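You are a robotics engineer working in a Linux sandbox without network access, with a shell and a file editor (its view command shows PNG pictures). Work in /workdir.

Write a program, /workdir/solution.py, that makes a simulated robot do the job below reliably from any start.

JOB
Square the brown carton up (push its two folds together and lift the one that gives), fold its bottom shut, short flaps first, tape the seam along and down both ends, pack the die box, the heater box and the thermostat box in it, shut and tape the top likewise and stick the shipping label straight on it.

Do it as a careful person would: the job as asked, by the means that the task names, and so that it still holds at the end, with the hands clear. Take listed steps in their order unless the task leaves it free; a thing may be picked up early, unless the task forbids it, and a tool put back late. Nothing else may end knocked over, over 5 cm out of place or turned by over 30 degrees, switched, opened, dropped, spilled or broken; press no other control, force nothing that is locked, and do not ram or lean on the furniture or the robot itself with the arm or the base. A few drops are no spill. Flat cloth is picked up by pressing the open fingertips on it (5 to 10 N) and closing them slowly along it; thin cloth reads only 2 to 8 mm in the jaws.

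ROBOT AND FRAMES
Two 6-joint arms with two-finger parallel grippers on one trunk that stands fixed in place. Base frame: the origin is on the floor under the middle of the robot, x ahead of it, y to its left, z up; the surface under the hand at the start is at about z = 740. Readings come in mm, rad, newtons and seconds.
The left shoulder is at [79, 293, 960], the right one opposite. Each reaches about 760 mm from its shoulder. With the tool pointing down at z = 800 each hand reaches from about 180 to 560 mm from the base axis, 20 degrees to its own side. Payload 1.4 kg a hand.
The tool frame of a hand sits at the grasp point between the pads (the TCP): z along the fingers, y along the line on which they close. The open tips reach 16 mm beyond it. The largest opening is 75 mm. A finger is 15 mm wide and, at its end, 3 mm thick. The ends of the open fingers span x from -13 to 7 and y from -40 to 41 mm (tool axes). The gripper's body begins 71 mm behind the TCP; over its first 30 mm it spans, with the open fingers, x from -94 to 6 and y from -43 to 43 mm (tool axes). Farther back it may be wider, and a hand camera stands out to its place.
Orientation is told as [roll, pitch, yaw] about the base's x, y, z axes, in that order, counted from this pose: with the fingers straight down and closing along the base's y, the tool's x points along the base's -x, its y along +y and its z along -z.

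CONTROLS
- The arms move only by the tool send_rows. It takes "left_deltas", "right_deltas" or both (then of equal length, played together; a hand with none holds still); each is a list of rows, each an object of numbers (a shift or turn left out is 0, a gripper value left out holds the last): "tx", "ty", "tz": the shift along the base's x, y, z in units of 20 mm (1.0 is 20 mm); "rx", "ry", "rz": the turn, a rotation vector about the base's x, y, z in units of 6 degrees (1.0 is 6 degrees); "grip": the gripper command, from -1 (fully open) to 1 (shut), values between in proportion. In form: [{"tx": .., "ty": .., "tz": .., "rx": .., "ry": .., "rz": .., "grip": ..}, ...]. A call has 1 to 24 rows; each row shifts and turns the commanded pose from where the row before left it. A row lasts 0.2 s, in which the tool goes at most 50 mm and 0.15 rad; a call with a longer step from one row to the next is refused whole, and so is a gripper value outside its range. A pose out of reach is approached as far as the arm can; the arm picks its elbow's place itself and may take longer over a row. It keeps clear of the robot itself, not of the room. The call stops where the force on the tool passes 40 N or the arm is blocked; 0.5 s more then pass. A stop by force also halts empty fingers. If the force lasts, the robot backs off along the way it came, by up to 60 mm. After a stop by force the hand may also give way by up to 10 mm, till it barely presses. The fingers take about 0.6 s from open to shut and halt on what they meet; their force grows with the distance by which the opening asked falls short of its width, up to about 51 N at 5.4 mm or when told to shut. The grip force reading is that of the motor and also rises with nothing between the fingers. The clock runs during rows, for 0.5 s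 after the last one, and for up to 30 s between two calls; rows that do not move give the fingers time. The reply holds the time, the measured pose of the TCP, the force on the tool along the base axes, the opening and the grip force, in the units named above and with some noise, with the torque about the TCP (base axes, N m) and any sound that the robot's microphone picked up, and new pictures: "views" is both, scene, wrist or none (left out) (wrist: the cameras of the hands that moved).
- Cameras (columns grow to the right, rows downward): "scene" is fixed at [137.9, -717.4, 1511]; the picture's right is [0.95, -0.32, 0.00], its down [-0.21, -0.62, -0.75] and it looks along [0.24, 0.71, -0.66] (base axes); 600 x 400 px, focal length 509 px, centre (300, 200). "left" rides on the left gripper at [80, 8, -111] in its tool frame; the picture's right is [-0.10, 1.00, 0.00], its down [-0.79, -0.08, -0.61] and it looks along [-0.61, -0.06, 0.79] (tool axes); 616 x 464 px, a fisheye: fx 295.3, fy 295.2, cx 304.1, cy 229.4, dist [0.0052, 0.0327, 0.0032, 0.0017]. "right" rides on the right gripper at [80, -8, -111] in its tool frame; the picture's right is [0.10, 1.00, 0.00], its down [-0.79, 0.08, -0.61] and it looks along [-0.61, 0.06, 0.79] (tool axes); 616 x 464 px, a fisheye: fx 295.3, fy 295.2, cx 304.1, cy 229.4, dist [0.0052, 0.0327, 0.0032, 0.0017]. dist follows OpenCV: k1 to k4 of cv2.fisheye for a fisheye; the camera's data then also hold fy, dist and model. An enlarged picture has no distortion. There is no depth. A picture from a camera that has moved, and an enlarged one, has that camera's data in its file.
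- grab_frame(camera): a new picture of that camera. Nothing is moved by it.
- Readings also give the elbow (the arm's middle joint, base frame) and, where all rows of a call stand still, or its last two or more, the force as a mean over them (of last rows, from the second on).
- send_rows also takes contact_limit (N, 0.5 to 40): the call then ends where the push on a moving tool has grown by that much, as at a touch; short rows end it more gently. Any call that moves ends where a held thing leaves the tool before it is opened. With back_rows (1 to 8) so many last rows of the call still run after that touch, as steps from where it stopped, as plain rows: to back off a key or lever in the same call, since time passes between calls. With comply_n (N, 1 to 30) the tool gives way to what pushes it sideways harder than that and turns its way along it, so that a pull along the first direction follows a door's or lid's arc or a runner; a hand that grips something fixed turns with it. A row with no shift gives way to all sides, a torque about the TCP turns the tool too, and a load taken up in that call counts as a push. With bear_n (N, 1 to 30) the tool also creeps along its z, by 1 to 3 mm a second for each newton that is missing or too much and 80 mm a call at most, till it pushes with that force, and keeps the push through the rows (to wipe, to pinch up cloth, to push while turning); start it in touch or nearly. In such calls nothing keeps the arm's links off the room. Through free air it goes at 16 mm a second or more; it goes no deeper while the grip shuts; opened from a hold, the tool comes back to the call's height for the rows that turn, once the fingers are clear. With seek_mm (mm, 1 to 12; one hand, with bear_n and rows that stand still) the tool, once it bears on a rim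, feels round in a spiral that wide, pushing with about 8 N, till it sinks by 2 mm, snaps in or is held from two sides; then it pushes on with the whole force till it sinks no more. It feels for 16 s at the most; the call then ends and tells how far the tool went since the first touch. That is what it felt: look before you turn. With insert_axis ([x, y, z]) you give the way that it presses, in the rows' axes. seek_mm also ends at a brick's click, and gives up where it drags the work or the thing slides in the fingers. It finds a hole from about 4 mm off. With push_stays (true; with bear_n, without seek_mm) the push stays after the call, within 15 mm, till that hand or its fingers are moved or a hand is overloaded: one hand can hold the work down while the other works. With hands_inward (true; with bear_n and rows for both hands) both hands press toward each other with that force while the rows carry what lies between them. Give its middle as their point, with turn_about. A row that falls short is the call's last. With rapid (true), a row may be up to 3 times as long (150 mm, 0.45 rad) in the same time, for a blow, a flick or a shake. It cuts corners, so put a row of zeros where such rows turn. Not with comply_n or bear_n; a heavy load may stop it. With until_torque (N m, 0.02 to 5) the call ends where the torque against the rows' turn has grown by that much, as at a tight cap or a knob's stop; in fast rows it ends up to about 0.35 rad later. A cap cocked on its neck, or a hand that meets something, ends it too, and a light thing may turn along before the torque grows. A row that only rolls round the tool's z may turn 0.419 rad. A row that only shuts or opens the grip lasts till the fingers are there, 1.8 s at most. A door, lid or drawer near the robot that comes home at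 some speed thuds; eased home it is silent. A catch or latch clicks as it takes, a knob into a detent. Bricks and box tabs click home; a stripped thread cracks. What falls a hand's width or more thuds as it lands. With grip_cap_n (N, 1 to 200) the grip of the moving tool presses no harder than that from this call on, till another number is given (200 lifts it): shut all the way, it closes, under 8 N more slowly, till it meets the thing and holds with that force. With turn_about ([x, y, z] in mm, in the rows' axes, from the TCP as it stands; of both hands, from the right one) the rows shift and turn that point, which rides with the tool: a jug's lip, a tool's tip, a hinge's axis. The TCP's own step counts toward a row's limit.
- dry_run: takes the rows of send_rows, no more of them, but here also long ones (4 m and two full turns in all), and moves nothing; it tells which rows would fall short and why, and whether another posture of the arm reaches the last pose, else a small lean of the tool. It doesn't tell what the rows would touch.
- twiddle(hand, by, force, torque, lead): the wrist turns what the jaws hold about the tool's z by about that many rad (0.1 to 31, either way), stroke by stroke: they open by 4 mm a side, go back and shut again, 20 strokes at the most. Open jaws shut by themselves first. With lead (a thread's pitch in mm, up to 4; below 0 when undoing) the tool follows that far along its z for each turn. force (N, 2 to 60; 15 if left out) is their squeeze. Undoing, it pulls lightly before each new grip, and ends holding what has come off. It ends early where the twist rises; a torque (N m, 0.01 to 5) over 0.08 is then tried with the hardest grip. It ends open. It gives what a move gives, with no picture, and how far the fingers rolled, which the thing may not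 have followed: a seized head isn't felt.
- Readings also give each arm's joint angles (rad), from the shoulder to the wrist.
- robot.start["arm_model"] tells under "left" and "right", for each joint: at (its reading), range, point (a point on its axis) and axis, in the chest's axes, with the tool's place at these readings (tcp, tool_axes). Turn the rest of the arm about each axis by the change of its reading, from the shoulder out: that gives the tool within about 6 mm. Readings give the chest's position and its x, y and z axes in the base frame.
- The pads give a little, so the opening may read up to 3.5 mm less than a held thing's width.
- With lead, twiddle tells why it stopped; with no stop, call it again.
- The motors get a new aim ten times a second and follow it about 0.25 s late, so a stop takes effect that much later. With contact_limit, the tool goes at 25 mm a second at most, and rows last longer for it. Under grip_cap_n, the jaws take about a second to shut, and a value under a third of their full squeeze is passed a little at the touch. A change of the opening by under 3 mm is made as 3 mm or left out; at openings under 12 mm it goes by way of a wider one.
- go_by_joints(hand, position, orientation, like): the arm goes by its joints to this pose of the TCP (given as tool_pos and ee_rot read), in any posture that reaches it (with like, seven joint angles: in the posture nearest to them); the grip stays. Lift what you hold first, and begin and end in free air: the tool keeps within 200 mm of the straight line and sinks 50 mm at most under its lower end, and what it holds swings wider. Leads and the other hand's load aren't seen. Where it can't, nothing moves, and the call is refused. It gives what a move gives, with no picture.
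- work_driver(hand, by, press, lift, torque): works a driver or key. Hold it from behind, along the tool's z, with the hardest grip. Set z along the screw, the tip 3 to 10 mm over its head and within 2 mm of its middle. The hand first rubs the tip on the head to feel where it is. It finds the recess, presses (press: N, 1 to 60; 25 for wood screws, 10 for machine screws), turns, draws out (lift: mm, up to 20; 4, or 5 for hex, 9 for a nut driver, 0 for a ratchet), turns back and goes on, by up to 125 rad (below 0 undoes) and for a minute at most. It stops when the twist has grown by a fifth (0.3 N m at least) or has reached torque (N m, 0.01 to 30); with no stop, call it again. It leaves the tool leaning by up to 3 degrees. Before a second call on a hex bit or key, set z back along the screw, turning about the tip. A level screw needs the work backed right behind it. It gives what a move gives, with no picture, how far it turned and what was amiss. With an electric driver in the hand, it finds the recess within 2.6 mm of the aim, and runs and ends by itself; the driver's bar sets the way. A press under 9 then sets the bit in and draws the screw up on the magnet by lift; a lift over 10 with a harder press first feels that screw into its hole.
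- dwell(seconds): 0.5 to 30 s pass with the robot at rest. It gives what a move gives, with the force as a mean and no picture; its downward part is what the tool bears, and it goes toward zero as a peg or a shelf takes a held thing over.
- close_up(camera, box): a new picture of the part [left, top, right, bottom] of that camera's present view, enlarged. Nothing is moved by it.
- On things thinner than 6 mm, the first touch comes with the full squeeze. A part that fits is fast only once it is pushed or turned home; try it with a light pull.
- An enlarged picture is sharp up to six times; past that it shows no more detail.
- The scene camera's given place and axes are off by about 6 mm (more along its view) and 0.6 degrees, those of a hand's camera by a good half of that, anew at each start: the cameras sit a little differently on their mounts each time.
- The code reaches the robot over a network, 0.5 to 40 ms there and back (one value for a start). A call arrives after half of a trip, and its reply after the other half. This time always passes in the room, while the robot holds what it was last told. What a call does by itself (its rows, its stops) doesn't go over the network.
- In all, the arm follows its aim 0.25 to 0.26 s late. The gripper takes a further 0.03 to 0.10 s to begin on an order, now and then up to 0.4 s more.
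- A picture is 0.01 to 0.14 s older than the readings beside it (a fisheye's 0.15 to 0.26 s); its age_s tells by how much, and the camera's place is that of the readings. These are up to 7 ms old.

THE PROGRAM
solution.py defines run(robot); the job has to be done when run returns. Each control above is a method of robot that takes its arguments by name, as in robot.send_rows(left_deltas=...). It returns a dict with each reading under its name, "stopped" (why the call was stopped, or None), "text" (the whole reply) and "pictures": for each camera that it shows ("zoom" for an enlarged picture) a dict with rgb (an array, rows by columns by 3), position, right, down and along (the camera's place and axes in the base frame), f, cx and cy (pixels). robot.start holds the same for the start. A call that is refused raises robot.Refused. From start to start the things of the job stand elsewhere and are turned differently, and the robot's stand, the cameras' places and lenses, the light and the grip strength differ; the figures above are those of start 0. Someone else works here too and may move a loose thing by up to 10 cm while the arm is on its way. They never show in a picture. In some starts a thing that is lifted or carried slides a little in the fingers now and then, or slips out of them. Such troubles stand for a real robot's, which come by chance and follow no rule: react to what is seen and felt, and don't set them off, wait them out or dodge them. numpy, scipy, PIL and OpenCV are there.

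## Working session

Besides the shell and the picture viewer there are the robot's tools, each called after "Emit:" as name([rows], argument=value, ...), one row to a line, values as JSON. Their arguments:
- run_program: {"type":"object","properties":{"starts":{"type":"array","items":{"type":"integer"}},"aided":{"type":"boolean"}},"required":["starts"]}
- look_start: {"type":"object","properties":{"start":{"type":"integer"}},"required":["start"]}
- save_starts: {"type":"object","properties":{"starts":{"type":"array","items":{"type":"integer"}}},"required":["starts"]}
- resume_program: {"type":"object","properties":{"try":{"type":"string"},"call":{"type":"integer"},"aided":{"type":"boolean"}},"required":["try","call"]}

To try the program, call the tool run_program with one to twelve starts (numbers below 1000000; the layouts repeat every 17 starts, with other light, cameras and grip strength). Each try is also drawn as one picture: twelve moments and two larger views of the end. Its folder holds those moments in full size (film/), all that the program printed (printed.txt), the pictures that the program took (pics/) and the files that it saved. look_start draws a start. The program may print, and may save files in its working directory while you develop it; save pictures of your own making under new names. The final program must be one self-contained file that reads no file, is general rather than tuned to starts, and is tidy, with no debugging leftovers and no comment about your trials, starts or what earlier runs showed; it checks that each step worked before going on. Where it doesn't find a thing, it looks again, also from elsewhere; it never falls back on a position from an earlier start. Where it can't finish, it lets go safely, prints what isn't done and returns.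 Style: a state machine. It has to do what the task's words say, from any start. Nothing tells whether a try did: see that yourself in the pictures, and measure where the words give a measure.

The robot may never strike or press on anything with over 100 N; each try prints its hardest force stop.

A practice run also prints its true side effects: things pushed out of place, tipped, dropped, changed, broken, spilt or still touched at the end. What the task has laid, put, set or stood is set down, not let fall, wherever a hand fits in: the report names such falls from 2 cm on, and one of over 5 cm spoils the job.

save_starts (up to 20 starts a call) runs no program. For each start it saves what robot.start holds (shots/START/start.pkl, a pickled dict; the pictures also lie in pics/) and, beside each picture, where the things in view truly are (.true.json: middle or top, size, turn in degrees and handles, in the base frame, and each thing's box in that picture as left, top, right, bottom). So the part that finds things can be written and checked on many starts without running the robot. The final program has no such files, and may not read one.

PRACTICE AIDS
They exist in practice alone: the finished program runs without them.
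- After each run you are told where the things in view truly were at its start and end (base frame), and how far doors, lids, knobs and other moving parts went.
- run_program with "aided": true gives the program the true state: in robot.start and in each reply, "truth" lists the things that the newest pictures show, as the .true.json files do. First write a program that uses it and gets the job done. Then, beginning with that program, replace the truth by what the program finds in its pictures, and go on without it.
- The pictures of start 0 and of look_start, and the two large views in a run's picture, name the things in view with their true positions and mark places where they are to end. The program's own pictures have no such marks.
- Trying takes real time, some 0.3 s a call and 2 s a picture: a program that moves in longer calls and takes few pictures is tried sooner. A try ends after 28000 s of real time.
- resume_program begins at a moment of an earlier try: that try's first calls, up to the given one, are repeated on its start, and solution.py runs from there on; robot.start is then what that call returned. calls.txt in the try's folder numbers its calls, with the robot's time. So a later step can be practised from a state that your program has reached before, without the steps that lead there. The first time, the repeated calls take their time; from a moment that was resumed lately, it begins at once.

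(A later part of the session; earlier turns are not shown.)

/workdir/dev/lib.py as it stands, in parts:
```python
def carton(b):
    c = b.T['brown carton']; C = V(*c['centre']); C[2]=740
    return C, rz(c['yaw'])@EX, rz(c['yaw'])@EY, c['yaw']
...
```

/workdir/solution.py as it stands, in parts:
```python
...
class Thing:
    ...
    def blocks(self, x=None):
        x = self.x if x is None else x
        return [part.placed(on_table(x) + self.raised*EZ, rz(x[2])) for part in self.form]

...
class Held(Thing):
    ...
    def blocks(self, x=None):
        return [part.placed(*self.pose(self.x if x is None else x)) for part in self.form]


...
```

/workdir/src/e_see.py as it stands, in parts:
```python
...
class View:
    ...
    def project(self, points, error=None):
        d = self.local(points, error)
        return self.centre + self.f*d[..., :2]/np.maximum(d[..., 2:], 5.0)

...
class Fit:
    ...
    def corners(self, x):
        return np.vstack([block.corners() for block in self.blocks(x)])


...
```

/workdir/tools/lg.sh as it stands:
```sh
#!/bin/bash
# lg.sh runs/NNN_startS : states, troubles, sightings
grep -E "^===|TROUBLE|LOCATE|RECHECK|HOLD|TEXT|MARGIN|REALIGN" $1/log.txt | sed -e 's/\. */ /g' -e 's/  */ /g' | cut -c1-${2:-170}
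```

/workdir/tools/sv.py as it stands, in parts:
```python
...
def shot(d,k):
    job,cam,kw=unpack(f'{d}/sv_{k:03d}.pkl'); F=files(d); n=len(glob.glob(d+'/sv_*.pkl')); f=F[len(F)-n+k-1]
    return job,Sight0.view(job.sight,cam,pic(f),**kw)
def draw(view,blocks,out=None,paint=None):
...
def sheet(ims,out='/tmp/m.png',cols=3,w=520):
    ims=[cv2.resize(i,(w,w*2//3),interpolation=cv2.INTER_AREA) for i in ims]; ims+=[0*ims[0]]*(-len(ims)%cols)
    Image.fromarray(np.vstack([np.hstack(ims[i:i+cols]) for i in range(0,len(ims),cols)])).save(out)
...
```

Emit:
run_program(starts=[7,11], aided=true)

```text
start 7: the program ran to its end; ended at 840 s after 559 calls; force stops 0; side effects: sc carton back bottom is still touched; sc carton front bottom is still touched; sc gun is still touched; picture: runs/064_start7/film.png
truly, at the start (base frame, mm): brown carton middle [395.0, -84.0, 742.0], turned -103.0 degrees; die box middle [309.0, 111.0, 760.0], turned -2.0 degrees; brown carton inside top [351.0, -74.0, 813.0], turned -103.0 degrees; heater box middle [246.0, 216.0, 758.0], turned -96.0 degrees; thermostat box middle [367.0, 236.0, 759.0], turned -125.0 degrees; shipping label middle [493.0, 194.0, 815.0], turned -114.0 degrees; label feeder middle [517.0, 184.0, 777.0], turned -114.0 degrees; brown carton left bottom flap middle [321.0, -36.0, 748.0], turned to 0.0 degrees (shut 90.0, open 0.0); brown carton front bottom flap middle [310.0, -65.0, 742.0], turned to 0.0 degrees (shut 90.0, open 0.0); brown carton left wall middle [401.0, -55.0, 748.0], turned to 2.0 degrees (shut 90.0, open 0.0); brown carton back bottom flap middle [280.0, -201.0, 751.0], turned to 0.0 degrees (shut 90.0, open 0.0); brown carton back wall middle [364.0, -220.0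, 751.0], turned to 178.0 degrees (shut 90.0, open 0.0); brown carton left top flap middle [482.0, -73.0, 748.0], turned to 0.0 degrees (shut 90.0, open 0.0); brown carton front top flap middle [479.0, -103.0, 742.0], turned to 0.0 degrees (shut 90.0, open 0.0); brown carton back top flap middle [448.0, -239.0, 751.0], turned to 0.0 degrees (shut 90.0, open 0.0); leaflet middle [675.0, -159.0, 873.0], turned -77.0 degrees
truly, at the end (base frame, mm): brown carton middle [336.0, -177.0, 861.0], turned -44.0 degrees; die box middle [309.0, 111.0, 760.0], turned -2.0 degrees; brown carton inside top [385.0, -125.0, 906.0], turned -44.0 degrees; heater box middle [246.0, 216.0, 758.0], turned -96.0 degrees; thermostat box middle [367.0, 236.0, 759.0], turned -125.0 degrees; shipping label middle [493.0, 195.0, 815.0], turned -115.0 degrees; brown carton left bottom flap middle [338.0, -81.0, 908.0], turned to 90.0 degrees (shut 90.0, open 0.0); brown carton left wall middle [313.0, -56.0, 861.0], turned to 88.4 degrees (shut 90.0, open 0.0); brown carton front bottom flap middle [360.0, -151.0, 912.0], turned to 90.3 degrees (shut 90.0, open 0.0); brown carton back bottom flap middle [413.0, -101.0, 912.0], turned to 90.3 degrees (shut 90.0, open 0.0); red tape gun middle [442.0, -202.0, 1039.0], turned -34.0 degrees; brown carton back wall middle [438.0, -76.0, 861.0], turned to 91.6 degrees (shut 90.0, open 0.0); brown carton right bottom flap middle [435.0, -171.0, 908.0], turned to 90.0 degrees (shut 90.0, open 0.0); brown carton left top flap middle [313.0, -56.0, 779.0], turned to 0.0 degrees (shut 90.0, open 0.0); brown carton front top flap middle [336.0, -176.0, 775.0], turned to 1.5 degrees (shut 90.0, open 0.0); brown carton back top flap middle [438.0, -75.0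, 775.0], turned to -0.4 degrees (shut 90.0, open 0.0)
truly, parts that move: brown carton left bottom flap turns from 90 (shut) to 0 (open) degrees: 0 at the start, 0 to 141 on the way, 90 at the end; brown carton front bottom flap turns from 90 (shut) to 0 (open) degrees: 0 at the start, 0 to 90.3 on the way, 90.3 at the end; brown carton left wall turns from 90 (shut) to 0 (open) degrees: 2 at the start, 2 to 135 on the way, 88.4 at the end; brown carton back bottom flap turns from 90 (shut) to 0 (open) degrees: 0 at the start, 0 to 90.3 on the way, 90.3 at the end; brown carton back wall turns from 90 (shut) to 0 (open) degrees: 178 at the start, 45 to 178 on the way, 91.6 at the end; brown carton left top flap turns from 90 (shut) to 0 (open) degrees: 0 at the start, 0 to 0 on the way, 0 at the end; brown carton front top flap turns from 90 (shut) to 0 (open) degrees: 0 at the start, 0 to 2.8 on the way, 1.5 at the end; brown carton back top flap turns from 90 (shut) to 0 (open) degrees: 0 at the start, -0.9 to 3.4 on the way, -0.4 at the end
stand up: the carton isn't between the fingers
tape end: the left hand was stopped: out of reach
tape end: the left hand was stopped: out of reach
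tape end: the left hand was stopped: out of reach
tape [0.475, 0.05]
tape end: the left hand was stopped: out of reach
tape [0.475, 0.0]
tape end: the left hand was stopped: out of reach
calls 559 t 840

start 11: the program ran to its end; ended at 898 s after 154 calls; force stops 0; side effects: none; picture: runs/064_start11/film.png
truly, at the start (base frame, mm): die box middle [212.0, 156.0, 760.0], turned -121.0 degrees; brown carton inside top [430.0, -81.0, 813.0], turned 179.0 degrees; heater box middle [341.0, 222.0, 758.0], turned -165.0 degrees; thermostat box middle [443.0, 64.0, 759.0], turned -47.0 degrees; shipping label middle [460.0, 195.0, 815.0], turned -90.0 degrees; brown carton back wall middle [289.0, -122.0, 751.0], turned to 178.0 degrees (shut 90.0, open 0.0); brown carton back bottom flap middle [291.0, -36.0, 751.0], turned to 0.0 degrees (shut 90.0, open 0.0); label feeder middle [486.0, 195.0, 777.0], turned -90.0 degrees; brown carton back top flap middle [287.0, -208.0, 751.0], turned to 0.0 degrees (shut 90.0, open 0.0); brown carton left wall middle [459.0, -126.0, 748.0], turned to 2.0 degrees (shut 90.0, open 0.0); brown carton front bottom flap middle [431.0, -39.0, 742.0], turned to 0.0 degrees (shut 90.0, open 0.0); brown carton front top flap middle [427.0, -212.0, 742.0], turned to 0.0 degrees (shut 90.0, open 0.0); brown carton left bottom flap middle [461.0, -44.0, 748.0], turned to 0.0 degrees (shut 90.0, open 0.0); brown carton left top flap middle [457.0, -209.0, 748.0], turned to 0.0 degrees (shut 90.0, open 0.0); red tape gun middle [364.0, -466.0, 769.0], turned 10.0 degrees; leaflet middle [729.0, -170.0, 873.0], turned -90.0 degrees
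truly, at the end (base frame, mm): brown carton middle [429.0, -125.0, 742.0], turned 179.0 degrees; die box middle [212.0, 156.0, 760.0], turned -121.0 degrees; brown carton inside top [430.0, -81.0, 813.0], turned 179.0 degrees; heater box middle [341.0, 222.0, 758.0], turned -165.0 degrees; thermostat box middle [443.0, 64.0, 759.0], turned -47.0 degrees; shipping label middle [460.0, 195.0, 815.0], turned -90.0 degrees; brown carton back top flap middle [287.0, -208.0, 751.0], turned to 0.0 degrees (shut 90.0, open 0.0); brown carton back wall middle [289.0, -122.0, 751.0], turned to 178.0 degrees (shut 90.0, open 0.0); label feeder middle [486.0, 195.0, 777.0], turned -90.0 degrees; brown carton right bottom flap middle [261.0, -39.0, 744.0], turned to -0.0 degrees (shut 90.0, open 0.0); brown carton back bottom flap middle [291.0, -36.0, 751.0], turned to 0.0 degrees (shut 90.0, open 0.0); brown carton front top flap middle [427.0, -212.0, 742.0], turned to 0.0 degrees (shut 90.0, open 0.0); brown carton left top flap middle [457.0, -209.0, 748.0], turned to 0.0 degrees (shut 90.0, open 0.0); brown carton left wall middle [459.0, -126.0, 748.0], turned to 2.0 degrees (shut 90.0, open 0.0); red tape gun middle [364.0, -466.0, 769.0], turned 10.0 degrees; brown carton front bottom flap middle [431.0, -39.0, 742.0], turned to 0.0 degrees (shut 90.0, open 0.0)
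truly, parts that move: brown carton back wall turns from 90 (shut) to 0 (open) degrees: 178 at the start, 178 to 178 on the way, 178 at the end; brown carton back bottom flap turns from 90 (shut) to 0 (open) degrees: 0 at the start, 0 to 0 on the way, 0 at the end; brown carton back top flap turns from 90 (shut) to 0 (open) degrees: 0 at the start, 0 to 0 on the way, 0 at the end; brown carton left wall turns from 90 (shut) to 0 (open) degrees: 2 at the start, 2 to 2 on the way, 2 at the end; brown carton front bottom flap turns from 90 (shut) to 0 (open) degrees: 0 at the start, 0 to 0 on the way, 0 at the end; brown carton front top flap turns from 90 (shut) to 0 (open) degrees: 0 at the start, 0 to 0 on the way, 0 at the end; brown carton left bottom flap turns from 90 (shut) to 0 (open) degrees: 0 at the start, 0 to 0 on the way, 0 at the end; brown carton left top flap turns from 90 (shut) to 0 (open) degrees: 0 at the start, 0 to 0 on the way, 0 at the end
survey: can't find the die box
survey: can't find the die box
survey: can't find the die box
survey: can't find the die box
survey: can't find the die box
calls 154 t 898
```

```bash
cd /workdir && awk '/=== stand_up/{f=1} f' runs/064_start7/log.txt | awk '/=== fold_short/{exit} 1' | cut -c1-210 | head -50; tools/lg.sh runs/064_start7 | awk '/=== fold_short/{f=1} f' | head -40
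```

```text
=== stand_up call 70 t129
[71] t132 make_way:667<locate:1101<stand_up:1644 | r [ 372 -287 1228] e[-4 -0.5 5.7] r1 F[ 0 1 -1] g0
[72] pic#18 scene C[395,-73,742]y-87t0 lw=82
   LOCATE carton x=[393. -83. -87.  82.   0.   0.   0.   0.] err=[-2.3 -0.3 -0.2]
[73] t136 clamp:1205<roll_carton:1291<stand_up:1646 | l [356 52 874] e[2 0.8 1.3] r1 F[ 2 -0 0] g0 | r [ 363 -209 868] e[-3 -0.1 -5.3] r2 F[-1 1 1] g0
[74] pic#19 left lw=82
[75] pic#20 right lw=82
   RECHECK carton x=[395. -85. -87.  82.   0.   0.   0.   0.] err=[-0.6 -2.7  0.3] m0.98 s0.63 n249
[77] t138 clamp:1207<roll_carton:1291<stand_up:1646 | l [357 43 774] e[ 2.9 -2.1 1 ] r1 F[-2 1 0] g0
[78] t139 clamp:1207<roll_carton:1291<stand_up:1646 | l [354 45 773] e[ 0.4 -0.4 0.3] r0 F[-2 0 1] g0
[78] t139 clamp:1207<roll_carton:1291<stand_up:1646 | l [354 45 773] e[ 0.4 -0.4 0.3] r0 F[-2 0 1] g0 | r [ 366 -203 773] e[ 0.1 -0.1 -0.1] r1 F[-1 0 2] g0
[79] t141 clamp:1211<roll_carton:1291<stand_up:1646 | l [354 25 775] e[-1.2 -0.6 2.5] r0 F[ 2 4 -1] g0 | r [ 366 -182 773] e[0.8 0.1 0.4] r1 F[ 1 -3 -2] g0
[80] t145 clamp:1216<roll_carton:1291<stand_up:1646 | l [328 -30 916] e[-0.5 -6.7 1 ] r1 F[-0 0 -3] g0 | r [ 339 -225 920] e[0 6.6 4.8] r2 F[ 0 -1 -2] g0
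[81] t146 clamp:1216<roll_carton:1291<stand_up:1646 | l [344 -47 910] e[ 5.3 -23.8 17.8] r6 F[-1 -1 1] g0 | r [ 342 -215 898] e[-7.1 16.3 6.2] r5 F[ 0 -1 2] g0
TROUBLE the carton isn't between the fingers ['stand_up:1646', 'roll_carton:1291', 'clamp:1217', 'check:1203', 'expect:25']
=== stand_up call 81 t146
[82] t148 back_off:1404<recover:1468 | l [322 -1 998] e[-4.9 -5.3 4.6] r2 F[ 0 -0 -2] g0 | r [ 321 -272 978] e[3 6.2 6.4] r3 F[ 0 -0 -1] g0
[83] pic#21 scene C[335,-154,861]y-58t90 lw=72
   LOCATE carton x=[ 402. -137.  -57.   71.    0.    0.    0.    0.] err=[-2.  -1.1  0.8]
=== fold_short_flaps call 83 t148
 LOCATE carton x=[ 402 -137 -57 71 0 0 0 0 ] err=[-1 8 -1 1 0 8]
 RECHECK carton x=[ 404 -136 -58 72 0 0 0 0 ] err=[-0 3 -0 9 0 4] m0 92 s0 46 n271
 LOCATE carton x=[ 386 -125 -90 90 0 0 0 0 ] err=[-1 8 -1 5 -0 1]
 LOCATE carton x=[ 386 -125 -90 90 1 1 1 0 ] err=[-2 2 -1 2 -0 1]
 RECHECK carton x=[ 385 -124 -90 90 -0 -3 1 -1 ] err=[-3 2 -0 1 -0 4] m0 88 s0 55 n255
 LOCATE carton x=[ 385 -121 -91 89 54 2 2 1 ] err=[-2 3 -1 4 0 3]
 RECHECK carton x=[ 387 -123 -91 89 53 -2 0 -1 ] err=[-0 4 -2 8 -0 6] m0 87 s0 66 n249
 LOCATE carton x=[ 386 -125 -90 87 50 68 -0 0 ] err=[-2 1 -1 8 0 1]
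 RECHECK carton x=[ 389 -124 -90 87 53 68 -1 -0 ] err=[ 1 3 -0 2 0 2] m0 86 s0 47 n229
=== fold_long_flaps call 125 t228
 LOCATE carton x=[ 386 -121 -90 88 77 80 -0 1 ] err=[-1 8 -0 9 0 2]
 RECHECK carton x=[ 389 -122 -91 87 79 80 -1 -2 ] err=[ 0 5 -2 -0 2] m0 92 s0 37 n274
 LOCATE carton x=[ 386 -124 -44 88 67 69 -1 1 ] err=[-2 2 -0 6 0 3]
 LOCATE carton x=[ 386 -123 -44 88 67 69 -1 1 ] err=[-2 1 -0 4 0 3]
 RECHECK carton x=[ 387 -124 -45 88 67 69 0 -2 ] err=[-0 7 -0 6 -0 5] m0 87 s0 18 n189
 LOCATE carton x=[ 391 -121 -44 89 67 69 46 1 ] err=[-1 4 -0 0 2]
 RECHECK carton x=[ 392 -119 -45 89 67 69 51 -1 ] err=[-0 8 1 -0 7] m0 93 s0 21 n217
=== tape_end call 165 t289
 LOCATE carton x=[ 388 -127 -43 88 67 69 50 49 ] err=[-2 5 -1 8 0 1]
 LOCATE tape gun x=[ 403 -514 45 ] err=?
 RECHECK tape gun x=[ 403 -519 45 ] err=[-2 4 -5 2 -0 5] m0 88 s0 57 n126
 RECHECK carton x=[ 389 -127 -43 89 67 69 49 49 ] err=[-1 9 -1 2 -0 3] m0 87 s0 44 n243
 HOLD (array([11 2, 0 6, 3 9]), array([-0 , 7 5, 0 1])) m0 77 s0 24 n109
[194] TEXT ['heard: rip']
[195] TEXT ['heard: rip']
[196] TEXT ['heard: rip']
[203] TEXT ['left hand out of reach, approached as far as the arm can: row 3 (row 3: the arm would meet the other arm; short by 6 0 mm and 0 017 rad)']
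TROUBLE the left hand was stopped: out of reach ['tape_end:1731', 'move:1907', 'move:351', 'send:386']
=== tape_end call 203 t337
 REALIGN {'left'}
[206] TEXT ['heard: snap']
 LOCATE carton x=[ 389 -125 -43 88 67 69 49 49 ] err=[-2 7 -0 7 0 4]
 LOCATE tape gun x=[ 408 -524 43 ] err=[-2 4 -0 1 -0 1]
 RECHECK tape gun x=[ 407 -530 43 ] err=[-3 2 -5 6 -0 1] m0 86 s0 52 n121
 RECHECK carton x=[ 390 -125 -43 89 67 69 49 49 ] err=[-1 8 -1 0 1] m0 88 s0 45 n243
 HOLD (array([10 1, 0 2, 3 2]), array([ 0 1, 8 1, -0 1])) m0 76 s0 24 n107
[243] TEXT ['heard: rip']
[244] TEXT ['heard: rip']
[251] TEXT ['left hand out of reach, approached as far as the arm can: row 3 (row 3: the arm would meet the other arm; short by 8 0 mm and 0 017 rad)']
```

View /workdir/runs/064_start7/film.png

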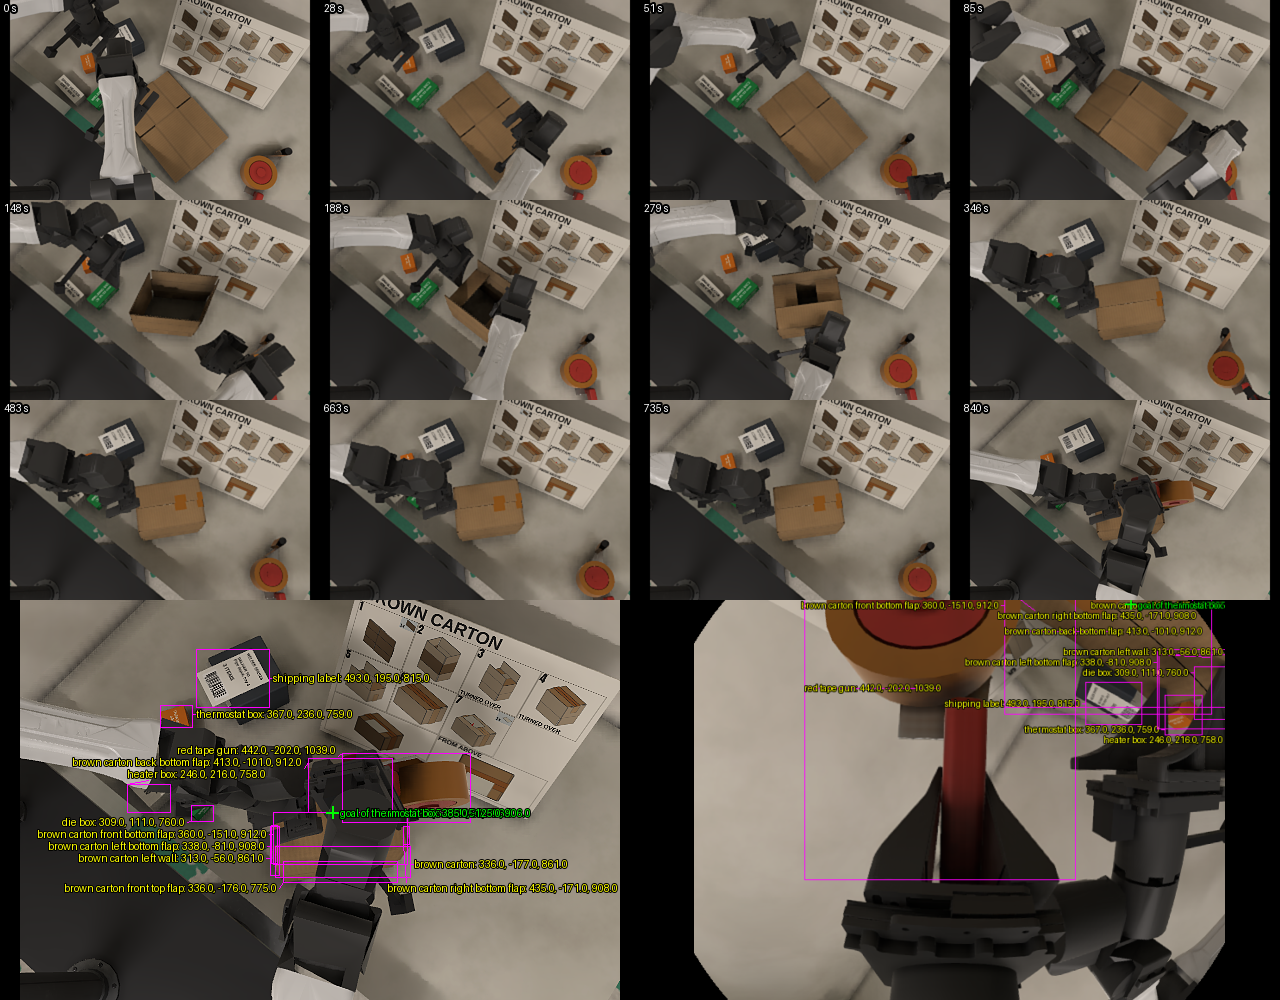

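```bash
cd /workdir && awk '/=== tape_end/{f++} f==1' runs/064_start7/log.txt | sed -n '13,60p' | sed -e 's/tape_end:1//g' | cut -c1-200; ls dev/; grep -n "rip\|snap" -r runs/049*/printed.txt | head; sed -n 1,40p runs/049*/printed.txt | cut -c1-200
```

```text
[174] t300 take:1348<697 | r [ 379 -572 754] e[ 1 -2.4 2.6] r1 F[-2 -2 4] g22
[175] t301 take:1359<697 | r [ 368 -573 780] e[ -2.6 3.7 -12.6] r2 F[ 0 -0 -5] g22
[176] t303 709 | l [345 -90 984] e[-2.6 -0.3 -4.5] r1 F[ 3 -2 1] g70
[178] t310 709 | r [ 483 -203 1135] e[-10 1.4 -5.8] r3 F[ 2 -0 -3] g22
[179] pic#48 left C[340,-177,861]y-43t90 fb=48 kb=50 lb=88 lw=88 rb=88
[180] pic#49 scene C[340,-177,861]y-43t90 fb=48 kb=50 lb=88 lw=88 rb=88
   RECHECK carton x=[ 389. -127.  -43.   89.   67.   69.   49.   49.] err=[-1.9 -1.2 -0.3] m0.87 s0.44 n243
[181] pic#50 scene C[340,-177,861]y-43t90 fb=48 kb=50 lb=88 lw=88 rb=88
[182] pic#51 right C[340,-177,861]y-43t90 fb=48 kb=50 lb=88 lw=88 rb=88
   HOLD (array([11.2,  0.6,  3.9]), array([-0. ,  7.5,  0.1])) m0.77 s0.24 n109
[184] t313 713 | l [349 -87 963] e[ 0.6 1.8 -0.5] r0 F[ 2 -3 1] g70 | r [ 489 -223 868] e[-1.8 -0.4 -0.9] r0 F[ 3 0 -4] g22
[185] t314 713 | r [ 492 -222 870] e[1.8 0.8 1.4] r0 F[ 3 -1 -3] g22
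[186] t315 713 | l [348 -88 964] e[-0.1 1.4 -0.4] r0 F[ 2 -2 0] g70 | r [ 492 -224 870] e[ 1.7 -1.1 1.2] r0 F[ 1 0 -3] g22
[186] t315 713 | l [348 -88 964] e[-0.1 1.4 -0.4] r0 F[ 2 -2 0] g70 | r [ 492 -224 870] e[ 1.7 -1.1 1.2] r0 F[ 1 0 -3] g22
[187] t317 715 | l [347 -91 934] e[-1.2 -2.2 1.9] r1 F[-1 1 6] g70
[188] t318 715 | l [348 -91 922] e[-0.6 -1.8 5.5] r1 F[ 0 1 12] g70
[189] t319 press:1176<717 | l [347 -90 915] e[-1.4 -1.1 -1.1] r1 F[-1 1 16] g70
[190] t320 press:1179<717 | l [347 -90 915] e[-1.4 -1.2 -0.1] r1 F[-1 1 16] g70
[191] t321 720 | r [ 476 -207 870] e[1.1 0.3 0.7] r0 F[ 4 -1 -3] g22
[192] t322 press:1176<721 | r [ 473 -206 869] e[-1 2 -0] r0 F[ 5 -4 -3] g22
[193] t323 press:1179<721 | r [ 473 -205 869] e[0.3 0.9 0.2] r1 F[ 6 -3 -2] g22
[194] TEXT ['heard: rip']
[194] t325 726 | l [348 -90 915] e[-0.2 -1.5 0.3] r0 F[-3 2 18] g70 | r [ 468 -208 884] e[-5.1 -1.6 -5.4] r1 F[ 3 -3 -6] g22
[195] TEXT ['heard: rip']
[195] t327 726 | l [348 -91 915] e[-0.2 -1.5 0.3] r0 F[-4 4 18] g70 | r [ 467 -208 904] e[-5.9 -2.5 -7.2] r2 F[ 1 -4 -6] g22
[196] TEXT ['heard: rip']
[196] t329 726 | l [347 -90 915] e[-1.5 -1 -0.2] r0 F[-2 2 16] g70 | r [ 456 -203 922] e[ 1.7 -14.3 -4.4] r2 F[ 3 -1 2] g22
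[197] t330 press:1176<727 | r [ 456 -203 922] e[ 1.6 -14.6 -4.4] r2 F[ 4 -2 1] g22
[198] t331 press:1179<727 | r [ 457 -203 921] e[ 2.6 -14.2 -0.3] r2 F[ 3 -2 2] g22
[199] t332 press:1176<727 | r [ 457 -203 921] e[ 2.7 -14.1 -0.3] r2 F[ 2 -2 2] g22
[200] t333 press:1179<727 | r [ 457 -203 921] e[ 2.8 -13.9 -0.1] r2 F[ 3 -2 3] g22
[201] t335 730 | r [ 435 -168 924] e[2.8 0 2.7] r1 F[ 3 -0 2] g22
[202] t336 730 | r [ 409 -137 924] e[-1.3 10 3.1] r2 F[ 2 -1 3] g22
[203] TEXT ['left hand out of reach, approached as far as the arm can: row 3 (row 3: the arm would meet the other arm; short by 6.0 mm and 0.017 rad)']
[203] t337 731 | l [347 -87 924] e[0 0 0] r0 F[ 0 0 -1] g70
TROUBLE the left hand was stopped: out of reach ['731', 'move:1907', 'move:351', 'send:386']
base.py
cam.py
dbg.py
e1.py
e10.py
e11.py
e12.py
e12_stood.py
e13.py
e14.py
e15.py
e16.py
e17.py
e18.py
e19.py
e2.py
e20.py
e21.py
e22.py
e23.py
e24.py
e25.py
e26.py
e27.py
e28.py
e29.py
e3.py
e30.py
e31.py
e32.py
e33.py
e4.py
e5.py
e6.py
e7.py
e8.py
e9.py
kin.py
kin_old.py
lib.py
p1.py
t1.py
15:[323] TEXT ['heard: rip']
17:[324] TEXT ['heard: rip']
38:[342] TEXT ['heard: rip']
43:[344] TEXT ['heard: snap']
[301] want -140 40 -15 roller [-130.9  -10.9   26.7] rot [ 2.   1.9 -1.2] F [-5.  1. -8.]
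[302] want -140 40 -15 roller [-137.3   -0.2   38. ] rot [0.3 0.6 0.1] F [-3.  1. -6.]
[303] want -140 -40 -15 roller [-137.    -1.7  -47.9] rot [0.9 1.2 0.3] F [ 4.  1. -2.]
[304] want -130 -40 -15 roller [-129.1    3.9  -37.4] rot [-0.4  0.   0.1] F [ 4.  0. -1.] true [-123.9    2.3  -39.9] carton [0. 0.]
[307] want -130 -40 -15 roller [-129.3    2.7  -41.9] rot [ 0.  -0.  -0.2] F [ 1. -0. -3.]
[311] over t=340 | l [363.7 -91.9 952.6] e[-0.1 -0.2 -1.4] r0.3 F[ 2. -2. -0.] g69.5
[313] firm t=343 | l [360.1 -88.3 916.1] e[-3.7  3.3  0.1] r1.5 F[-2. -0. 16.] g69.5
[314] want -116 -40 -15 roller [-118.6    2.3  -39.7] rot [-0.1 -0.4 -0.5] F [ 4. -1. -2.]
[315] want -116 -28 -15 roller [-118.3    2.3  -24.4] rot [-0.1 -0.6 -0.7] F [-1. -2. -6.]
[316] want -116 -40 -15 roller [-118.9    2.8  -35.4] rot [-0.1 -0.5 -0.7] F [ 4. -1. -3.] true [-114.     2.8  -38. ] carton [-0.9 -0.7]
[318] want -116 -40 -15 roller [-117.4    2.9  -39.2] rot [-0.1 -0.2 -0.6] F [ 5. -2. -2.]
[319] want -116 -28 -15 roller [-117.1    2.3  -27.3] rot [ 0.1 -0.2 -0.6] F [-1. -1. -6.]
[320] want -116 -40 -15 roller [-117.5    2.4  -40.1] rot [ 0.2 -0.1 -0.6] F [ 4. -1. -1.] true [-115.9    1.7  -42.1] carton [-0.9 -0.7]
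[322] want -116 -40 -15 roller [-116.     2.5  -41.5] rot [ 0.2  0.1 -0.5] F [ 6. -2. -1.]
[323] TEXT ['heard: rip']
[323] want -116 -28 -15 roller [-114.8    2.2  -28.4] rot [ 0.1  0.1 -0.4] F [ 1. -2. -6.]
[324] TEXT ['heard: rip']
[324] want -116 -40 -15 roller [-115.1    2.   -39.4] rot [ 0.3  0.2 -0.3] F [ 7. -1. -1.] true [-116.1    2.9  -41.1] carton [-1.1 -1.2]
[329] want -130 -40 10 roller [-118.7    0.9  -56.6] rot [-1.  -1.2 -1.4] F [ 2. -1. -4.]
[330] IK MISS 10
[330] want -116 -40 10 roller [-116.9    5.4  -48.6] rot [-1.5 -2.  -0.4] F [ 6. -1. -3.]
[331] IK MISS 13
[331] want -116 -28 10 roller [-117.2    6.4  -45.2] rot [-1.7 -2.5 -0.6] F [ 6. -2. -1.]
[332] IK MISS 10
[332] want -116 -40 10 roller [-117.3    6.1  -36.5] rot [-2.  -3.3 -0.3] F [ 2. -1. -4.] true [-267.     2.6  -27.3] carton [-1.3 -1.6]
[334] IK MISS 10
[334] want -116 -40 10 roller [-115.6    3.9  -55.3] rot [-0.7 -1.5 -0.3] F [ 6. -3. -4.]
[335] IK MISS 13
[335] want -116 -28 10 roller [-115.8    4.5  -49.7] rot [-0.9 -1.9 -0.6] F [ 8. -2. -2.]
[336] IK MISS 10
[336] want -116 -40 10 roller [-115.6    3.7  -47.8] rot [-0.9 -2.1 -0.5] F [ 0. -1. -6.] true [-267.2   10.   -41.1] carton [-1.3 -1.6]
[338] IK MISS 10
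[338] want -116 -40 10 roller [-113.1    3.2  -46.5] rot [-0.9 -1.8 -0.4] F [ 7. -2. -3.]
[339] IK MISS 13
[339] want -116 -28 10 roller [-111.8    3.2  -46.2] rot [-0.8 -1.6 -0.8] F [ 2. -2. -7.]
[340] IK MISS 10
[340] want -116 -40 10 roller [-111.8    3.7  -42.5] rot [-1.  -1.9 -0.8] F [ 1. -1. -6.] true [-266.6    8.4  -35.1] carton [-1.3 -1.6]
[342] TEXT ['heard: rip']
[342] IK MISS 23
[342] want -116 0 10 roller [-112.7    5.5  -26.7] rot [-1.9 -3.2 -1.3] F [ 5. -2. -4.]
```

```bash
cd /workdir && grep -E "pic#|===|TEXT" runs/064_start7/log.txt | awk '/=== tape_end/{f++} f>=2' | cut -c1-60 | grep -E "scene|===|TEXT" | tr '\n' ';' | sed -e 's/C\[[^;]*//g' -e 's/scene //g' -e "s/TEXT \['//g" -e 's/left hand out[^;]*/OUT/g' | cut -c1-2500; cat dev/lib.py | sed -n 1,200p | grep -n "def \|troller" | head -30; grep -l "rip\|roll(" dev/e*.py
```

```text
=== tape_end call 203 t337;[206] heard: snap'];[215] pic#52 ;[216] pic#53 ;[229] pic#56 ;[230] pic#57 ;[243] heard: rip'];[244] heard: rip'];[251] OUT;=== tape_end call 251 t401;[254] heard: snap, rip, snap'];[263] pic#59 ;[264] pic#60 ;[275] pic#63 ;[276] pic#64 ;[288] heard: rip'];[289] heard: rip'];[290] heard: rip'];[297] OUT;=== tape_end call 297 t463;[300] heard: snap, rip, snap'];[309] pic#66 ;[310] pic#67 ;[322] pic#70 ;[323] pic#71 ;[335] heard: rip'];[336] heard: rip'];[337] heard: rip'];[345] heard: snap'];=== check_tape call 356 t547;[357] pic#73 ;[373] pic#76 ;[375] pic#77 ;=== tape_end call 375 t578;[376] pic#78 ;[390] pic#81 ;[391] pic#82 ;[406] pic#85 ;[407] pic#86 ;[424] heard: rip'];[429] OUT;=== tape_end call 429 t652;[432] heard: snap'];[441] pic#88 ;[442] pic#89 ;[453] pic#92 ;[454] pic#93 ;[465] heard: rip'];[466] heard: rip'];[467] heard: rip'];[475] heard: snap'];=== check_tape call 486 t735;[487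] pic#95 ;[501] pic#98 ;[503] pic#99 ;=== tape_end call 503 t764;[504] pic#100 ;[518] pic#103 ;[519] pic#104 ;[534] pic#107 ;[535] pic#108 ;[547] heard: rip'];[548] heard: rip'];[554] heard: rip'];[556] heard: rip'];[559] OUT;
1:def carton(b):
4:def drag(b, C1, yaw1):
6:    def pts(s,out,z,F=0):
9:    def go(ps,**kw): b.move(left=[p[0] for p in ps],right=[p[1] for p in ps],**kw)
18:def square(b, top=100, h=8, F=16):
40:def chuck(a,x0,be=-30):
44:def standing(b):
48:def tilted(u,v,lat,pitch):
52:def boxpose(b):
55:def poke(b,h,P,n,lat,pitch=15):
60:def swing(b,O1,yaw1,dz=20,F=6):
62:    def pts(s,out,z,F=0):
65:    def go(ps,**kw): b.move(left=[p[0] for p in ps],right=[p[1] for p in ps],**kw)
71:def aik(h,p,R):
90:def poke(b,h,Ps,n,lat,want=15):
100:def gunR(n,t,phi):
106:def gstate(b):
108:def look(b,p,w=90):
111:def learn(b,h,gain=0.8,rigid=None,point=(0,0,TIP)):
118:def troller(b):
124:def tipR(n,side,lat,pitch,twist):
128:def lean(h,spots,side,lats=(30,38,46)):
139:    def __init__(s,b,half,path):
143:    def goals(s,M,a,out=0,F=None,spin=0):
147:    def go(s,steps,**kw):
151:def turn(b,O,a0,O1,a1,half,F=6,dz=20,lift=6):
dev/e12.py
dev/e12_stood.py
dev/e13.py
dev/e19.py
dev/e27.py
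dev/e30.py
dev/e31.py
dev/e32.py
dev/e33.py
dev/e8.py
```

```bash
cd /workdir && cat > /tmp/t.py <<'E'
exec(open('/workdir/tools/sv.py').read())
ims=[]
for k in (52,53,66,77,99,100):
    job,v=shot('runs/064_start7',k); uv=v.project(job.carton.corners()); c=(uv.min(0)+uv.max(0))/2; r=np.ptp(uv,axis=0).max()*0.42
    im=draw(v,[]); ims.append(cv2.getRectSubPix(im,(int(3*r),int(2*r)),tuple(c)))
sheet(ims)
E
python3 /tmp/t.py; awk '/^\[33[3-9]\]|^\[34[0-6]\]/' runs/064_start7/log.txt | sed -e 's/tape_end:1//g' -e 's/| l [^|]*|/|/' | cut -c1-130;  sed -n 41,60p runs/049*/printed.txt | cut -c1-160; grep -n "want\|TEXT" runs/045*/printed.txt | cut -c1-160 | head -40
```

```text
[333] t510 press:1176<721 | r [ 474 -207 870] e[-1.1 1.2 0.8] r1 F[ 5 -2 -2] g22
[334] t511 press:1179<721 | r [ 474 -207 869] e[0 0.3 0.3] r1 F[ 6 -3 -2] g22
[335] TEXT ['heard: rip']
[335] t513 726 | r [ 466 -212 880] e[-7.7 -5 -8.6] r2 F[ 3 -4 -7] g22
[336] TEXT ['heard: rip']
[336] t515 726 | r [ 466 -212 899] e[ -7.6 -4.7 -12.2] r3 F[ 2 -4 -7] g22
[337] TEXT ['heard: rip']
[337] t517 726 | r [ 455 -204 922] e[ -1 -14.5 -3.8] r2 F[ 3 -0 1] g22
[338] t518 press:1176<727 | r [ 455 -204 922] e[ -0.8 -14.6 -3.8] r2 F[ 3 -1 1] g22
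[339] t519 press:1179<727 | r [ 455 -204 922] e[ -0.3 -14.5 -0.1] r2 F[ 2 -2 2] g22
[340] t520 press:1176<727 | r [ 455 -204 922] e[ -0.3 -14.4 -0.1] r2 F[ 3 -2 4] g22
[341] t521 press:1179<727 | r [ 455 -204 922] e[ -0.1 -14.5 0 ] r2 F[ 2 -2 2] g22
[342] t523 730 | r [ 429 -162 924] e[-4 7 1.5] r2 F[ 2 -1 2] g22
[343] t524 730 | r [ 410 -143 924] e[-1.2 4.8 1.9] r1 F[ 2 -0 2] g22
[344] t527 731 | l [299 -42 976] e[1.7 0.7 2 ] r1 F[ 2 -3 1] g70
[345] TEXT ['heard: snap']
[345] t528 734 | r [ 389 -125 924] e[-0.1 3.1 2.2] r1 F[2 0 2] g22
[346] t530 734 | r [ 372 -108 925] e[1.5 2.6 2.4] r1 F[ 2 -0 2] g22
[343] IK MISS 40
[343] want -130 20 10 roller [-122.     9.1   -7. ] rot [-4.2 -5.3 -1.9] F [-1.  0. -6.]
[344] TEXT ['heard: snap']
[344] IK MISS 29
[344] want -60 80 0 roller [-61.5   6.4  62.1] rot [-1.3 -0.8 -0.3] F [ 3. -0. -2.] true [-83.   53.7  64.7] carton [-0.8 -1.8]
== CK up call 345
1:[272] TEXT ['heard: rip']
2:[272] want -30 12 roller [-36.4  -3.4  13.6] F [2.0, -1.1, 2.1] T [-0.08, -0.05, 0.01]
4:[277] TEXT ['heard: rip, rip']
5:[277] want 20 12 roller [16.7 -2.  14.2] F [2.5, 0.2, 2.0] T [-0.07, 0.01, 0.05]
7:[280] TEXT ['heard: rip, rip']
8:[280] want 70 12 roller [75.5  3.  14.7] F [1.7, 0.7, 4.0] T [-0.2, -0.19, 0.06]
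```

View /tmp/m.png

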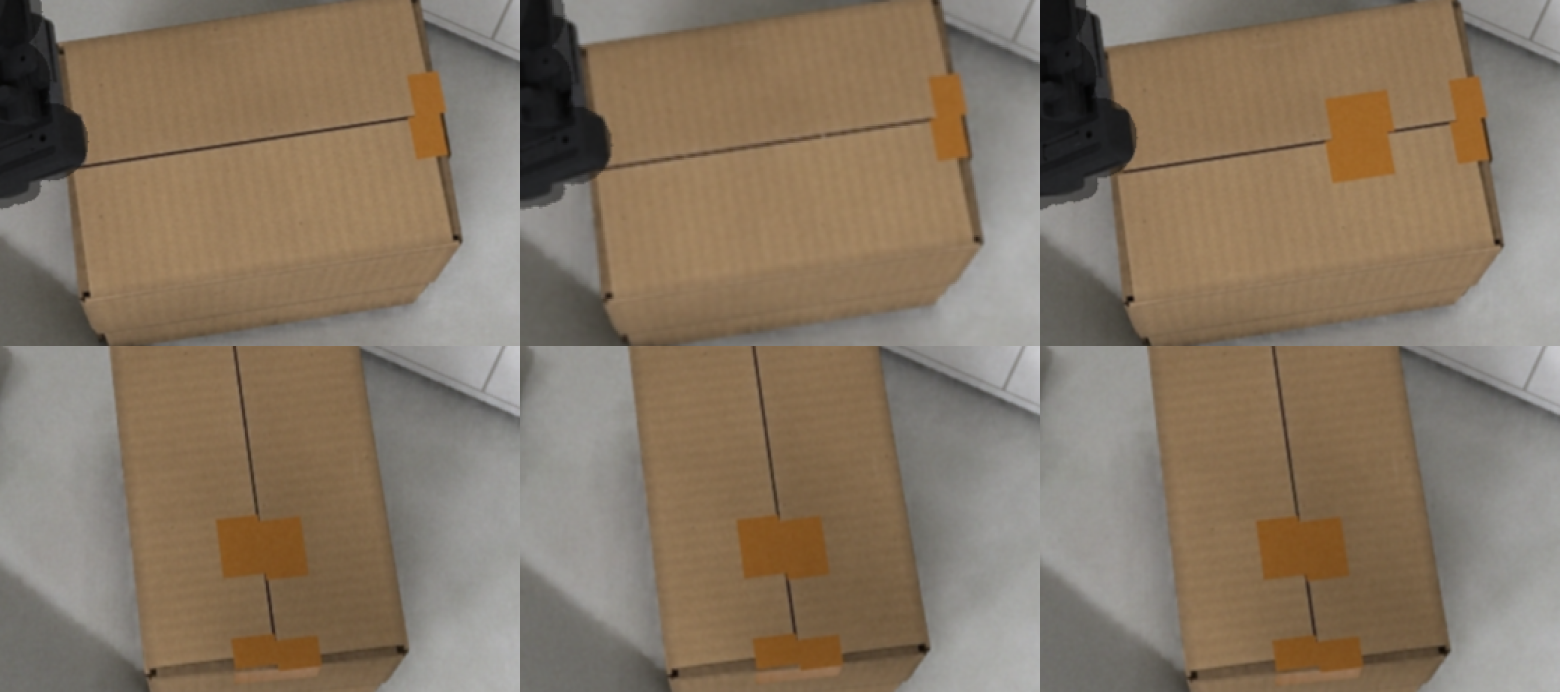

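```bash
cd /workdir && cat > /tmp/t.py <<'E'
exec(open('/workdir/tools/sv.py').read())
job,v=shot('runs/064_start7',99)
sheet([draw(v,job.carton.blocks()),draw(v,[],paint='orange')],cols=2,w=700)
E
python3 /tmp/t.py; sed -n 100,123p dev/lib.py; sed -n 1,12p runs/045*/printed.txt | cut -c1-170; grep -v "^RESUME" runs/045*/solution.py | tail -32 | cut -c1-220
```

```text
def gunR(n,t,phi):
    u=cosd(phi)*n+sind(phi)*t; v=sind(phi)*n-cosd(phi)*t
    return np.column_stack([u,v,np.cross(u,v)])
GP=V(-62,-19,-4); GAM=33
RG=rot(EY,-GAM)@rz(180)@DOWN
ROLLER=RG.T@(V(141,-50,0)-GP)
def gstate(b):
    g=b.T.get('red tape gun'); print('   gun',g and {k:v for k,v in g.items() if k not in('name','box')}, [x['name'] for x in b.newest if 'tape' in x['name']])
def look(b,p,w=90):
    if not hasattr(b,'sc'): b.sc=b.pic('scene')
    uv=project(b.sc,p); b.zoom('scene',[uv[0]-w,uv[1]-w*2/3,uv[0]+w,uv[1]+w*2/3])
def learn(b,h,gain=0.8,rigid=None,point=(0,0,TIP)):
    arm=b.arm[h]; q=arm.q; err=q-b.joints(h)
    if rigid is not None:
        p,R,pts,ax=arm.fk(q); J=arm.levers(p+R@V(*point),pts,ax).T
        w=(J.T@rigid)/arm.STIFFNESS
        err=err-w*(rigid@J@err)/(rigid@J@w)
    arm.bias=getattr(arm,'bias',np.zeros(6))+gain*err
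def troller(b):
    g=b.T['red tape gun']; c=V(*g['centre']); d=unit(V(*g['handles'][0])-c)
    tl=g['tilt']; w=None
    w0=rz(g['yaw']-90)@EX; w=unit(sind(tl)*w0+cosd(tl)*EZ); w=unit(w-d*(w@d))
    u=rot(w,-11.5)@(-d); v=np.cross(w,u)
    return c+141*u-50*v
[272] TEXT ['heard: rip']
[272] want -30 12 roller [-36.4  -3.4  13.6] F [2.0, -1.1, 2.1] T [-0.08, -0.05, 0.01]
[275]  C[378.0, -175.0, 861.0] yaw-24.0 tilt90 kb=90 kw=93 fb=90 ft=0 lb=90 lt=0 lw=87 rb=90
[277] TEXT ['heard: rip, rip']
[277] want 20 12 roller [16.7 -2.  14.2] F [2.5, 0.2, 2.0] T [-0.07, 0.01, 0.05]
[278]  C[378.0, -175.0, 861.0] yaw-24.0 tilt90 kb=90 kt=4 kw=93 fb=90 lb=90 lt=0 lw=87 rb=90
[280] TEXT ['heard: rip, rip']
[280] want 70 12 roller [75.5  3.  14.7] F [1.7, 0.7, 4.0] T [-0.2, -0.19, 0.06]
[281]  C[378.0, -175.0, 861.0] yaw-24.0 tilt90 kb=90 kt=3 kw=93 fb=90 lb=90 lt=0 lw=87 rb=90
== CK rest call 282
    u=cosd(phi)*n+sind(phi)*t; v=sind(phi)*n-cosd(phi)*t
    return np.column_stack([u,v,np.cross(u,v)])
GP=V(-62,-19,-4); GAM=33
RG=rot(EY,-GAM)@rz(180)@DOWN
ROLLER=RG.T@(V(141,-50,0)-GP)
def gstate(b):
    g=b.T.get('red tape gun'); print('   gun',g and {k:v for k,v in g.items() if k not in('name','box')}, [x['name'] for x in b.newest if 'tape' in x['name']])
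def look(b,p,w=90):
    if not hasattr(b,'sc'): b.sc=b.pic('scene')
    uv=project(b.sc,p); b.zoom('scene',[uv[0]-w,uv[1]-w*2/3,uv[0]+w,uv[1]+w*2/3])
def learn(b,h,gain=0.8,rigid=None,point=(0,0,TIP)):
    arm=b.arm[h]; q=arm.q; err=q-b.joints(h)
    if rigid is not None:
        p,R,pts,ax=arm.fk(q); J=arm.levers(p+R@V(*point),pts,ax).T
        w=(J.T@rigid)/arm.STIFFNESS
        err=err-w*(rigid@J@err)/(rigid@J@w)
    arm.bias=getattr(arm,'bias',np.zeros(6))+gain*err
def taped(b,S): pass
def rest(b,S):
    O,u,v=boxpose(b); T=O+53*EZ; t=-u
    def go(a,z,push=None,phi=-15,**kw):
        ok=b.move(right=Goal(T+a*t+z*EZ,gunR(-EZ,t,phi)@RG,push=push,point=ROLLER),**kw)
        d=b.where('right',ROLLER)-T
        print(f'[{b.n}] want',a,z,'roller',V(d@t,d@v,d[2]),'F',b.now['right_contact_force'],'T',b.now['right_ft_torque'])
        if not ok: raise Trouble('stop')
    b.pic('left')
    go(-30,12,-7*EZ,speed=30); b.pic('left')
    b.arm['left'].bias=np.zeros(6)
    b.move(left=[Goal(push=-2*EZ),Goal(T+90*t+40*EZ),Goal(T+110*t+130*v+60*EZ,frame(sind(55)*unit(u-v)-cosd(55)*EZ,y=unit(u+v)))],speed=100); cstate(b,cam='scene'); b.pic('left')
    go(20,12,-7*EZ,speed=30); cstate(b,cam='scene'); b.pic('left')
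    go(70,12,-7*EZ,phi=-30,speed=30); cstate(b,cam='scene'); b.pic('left')
def run(robot): stages(robot,taped,rest)
```

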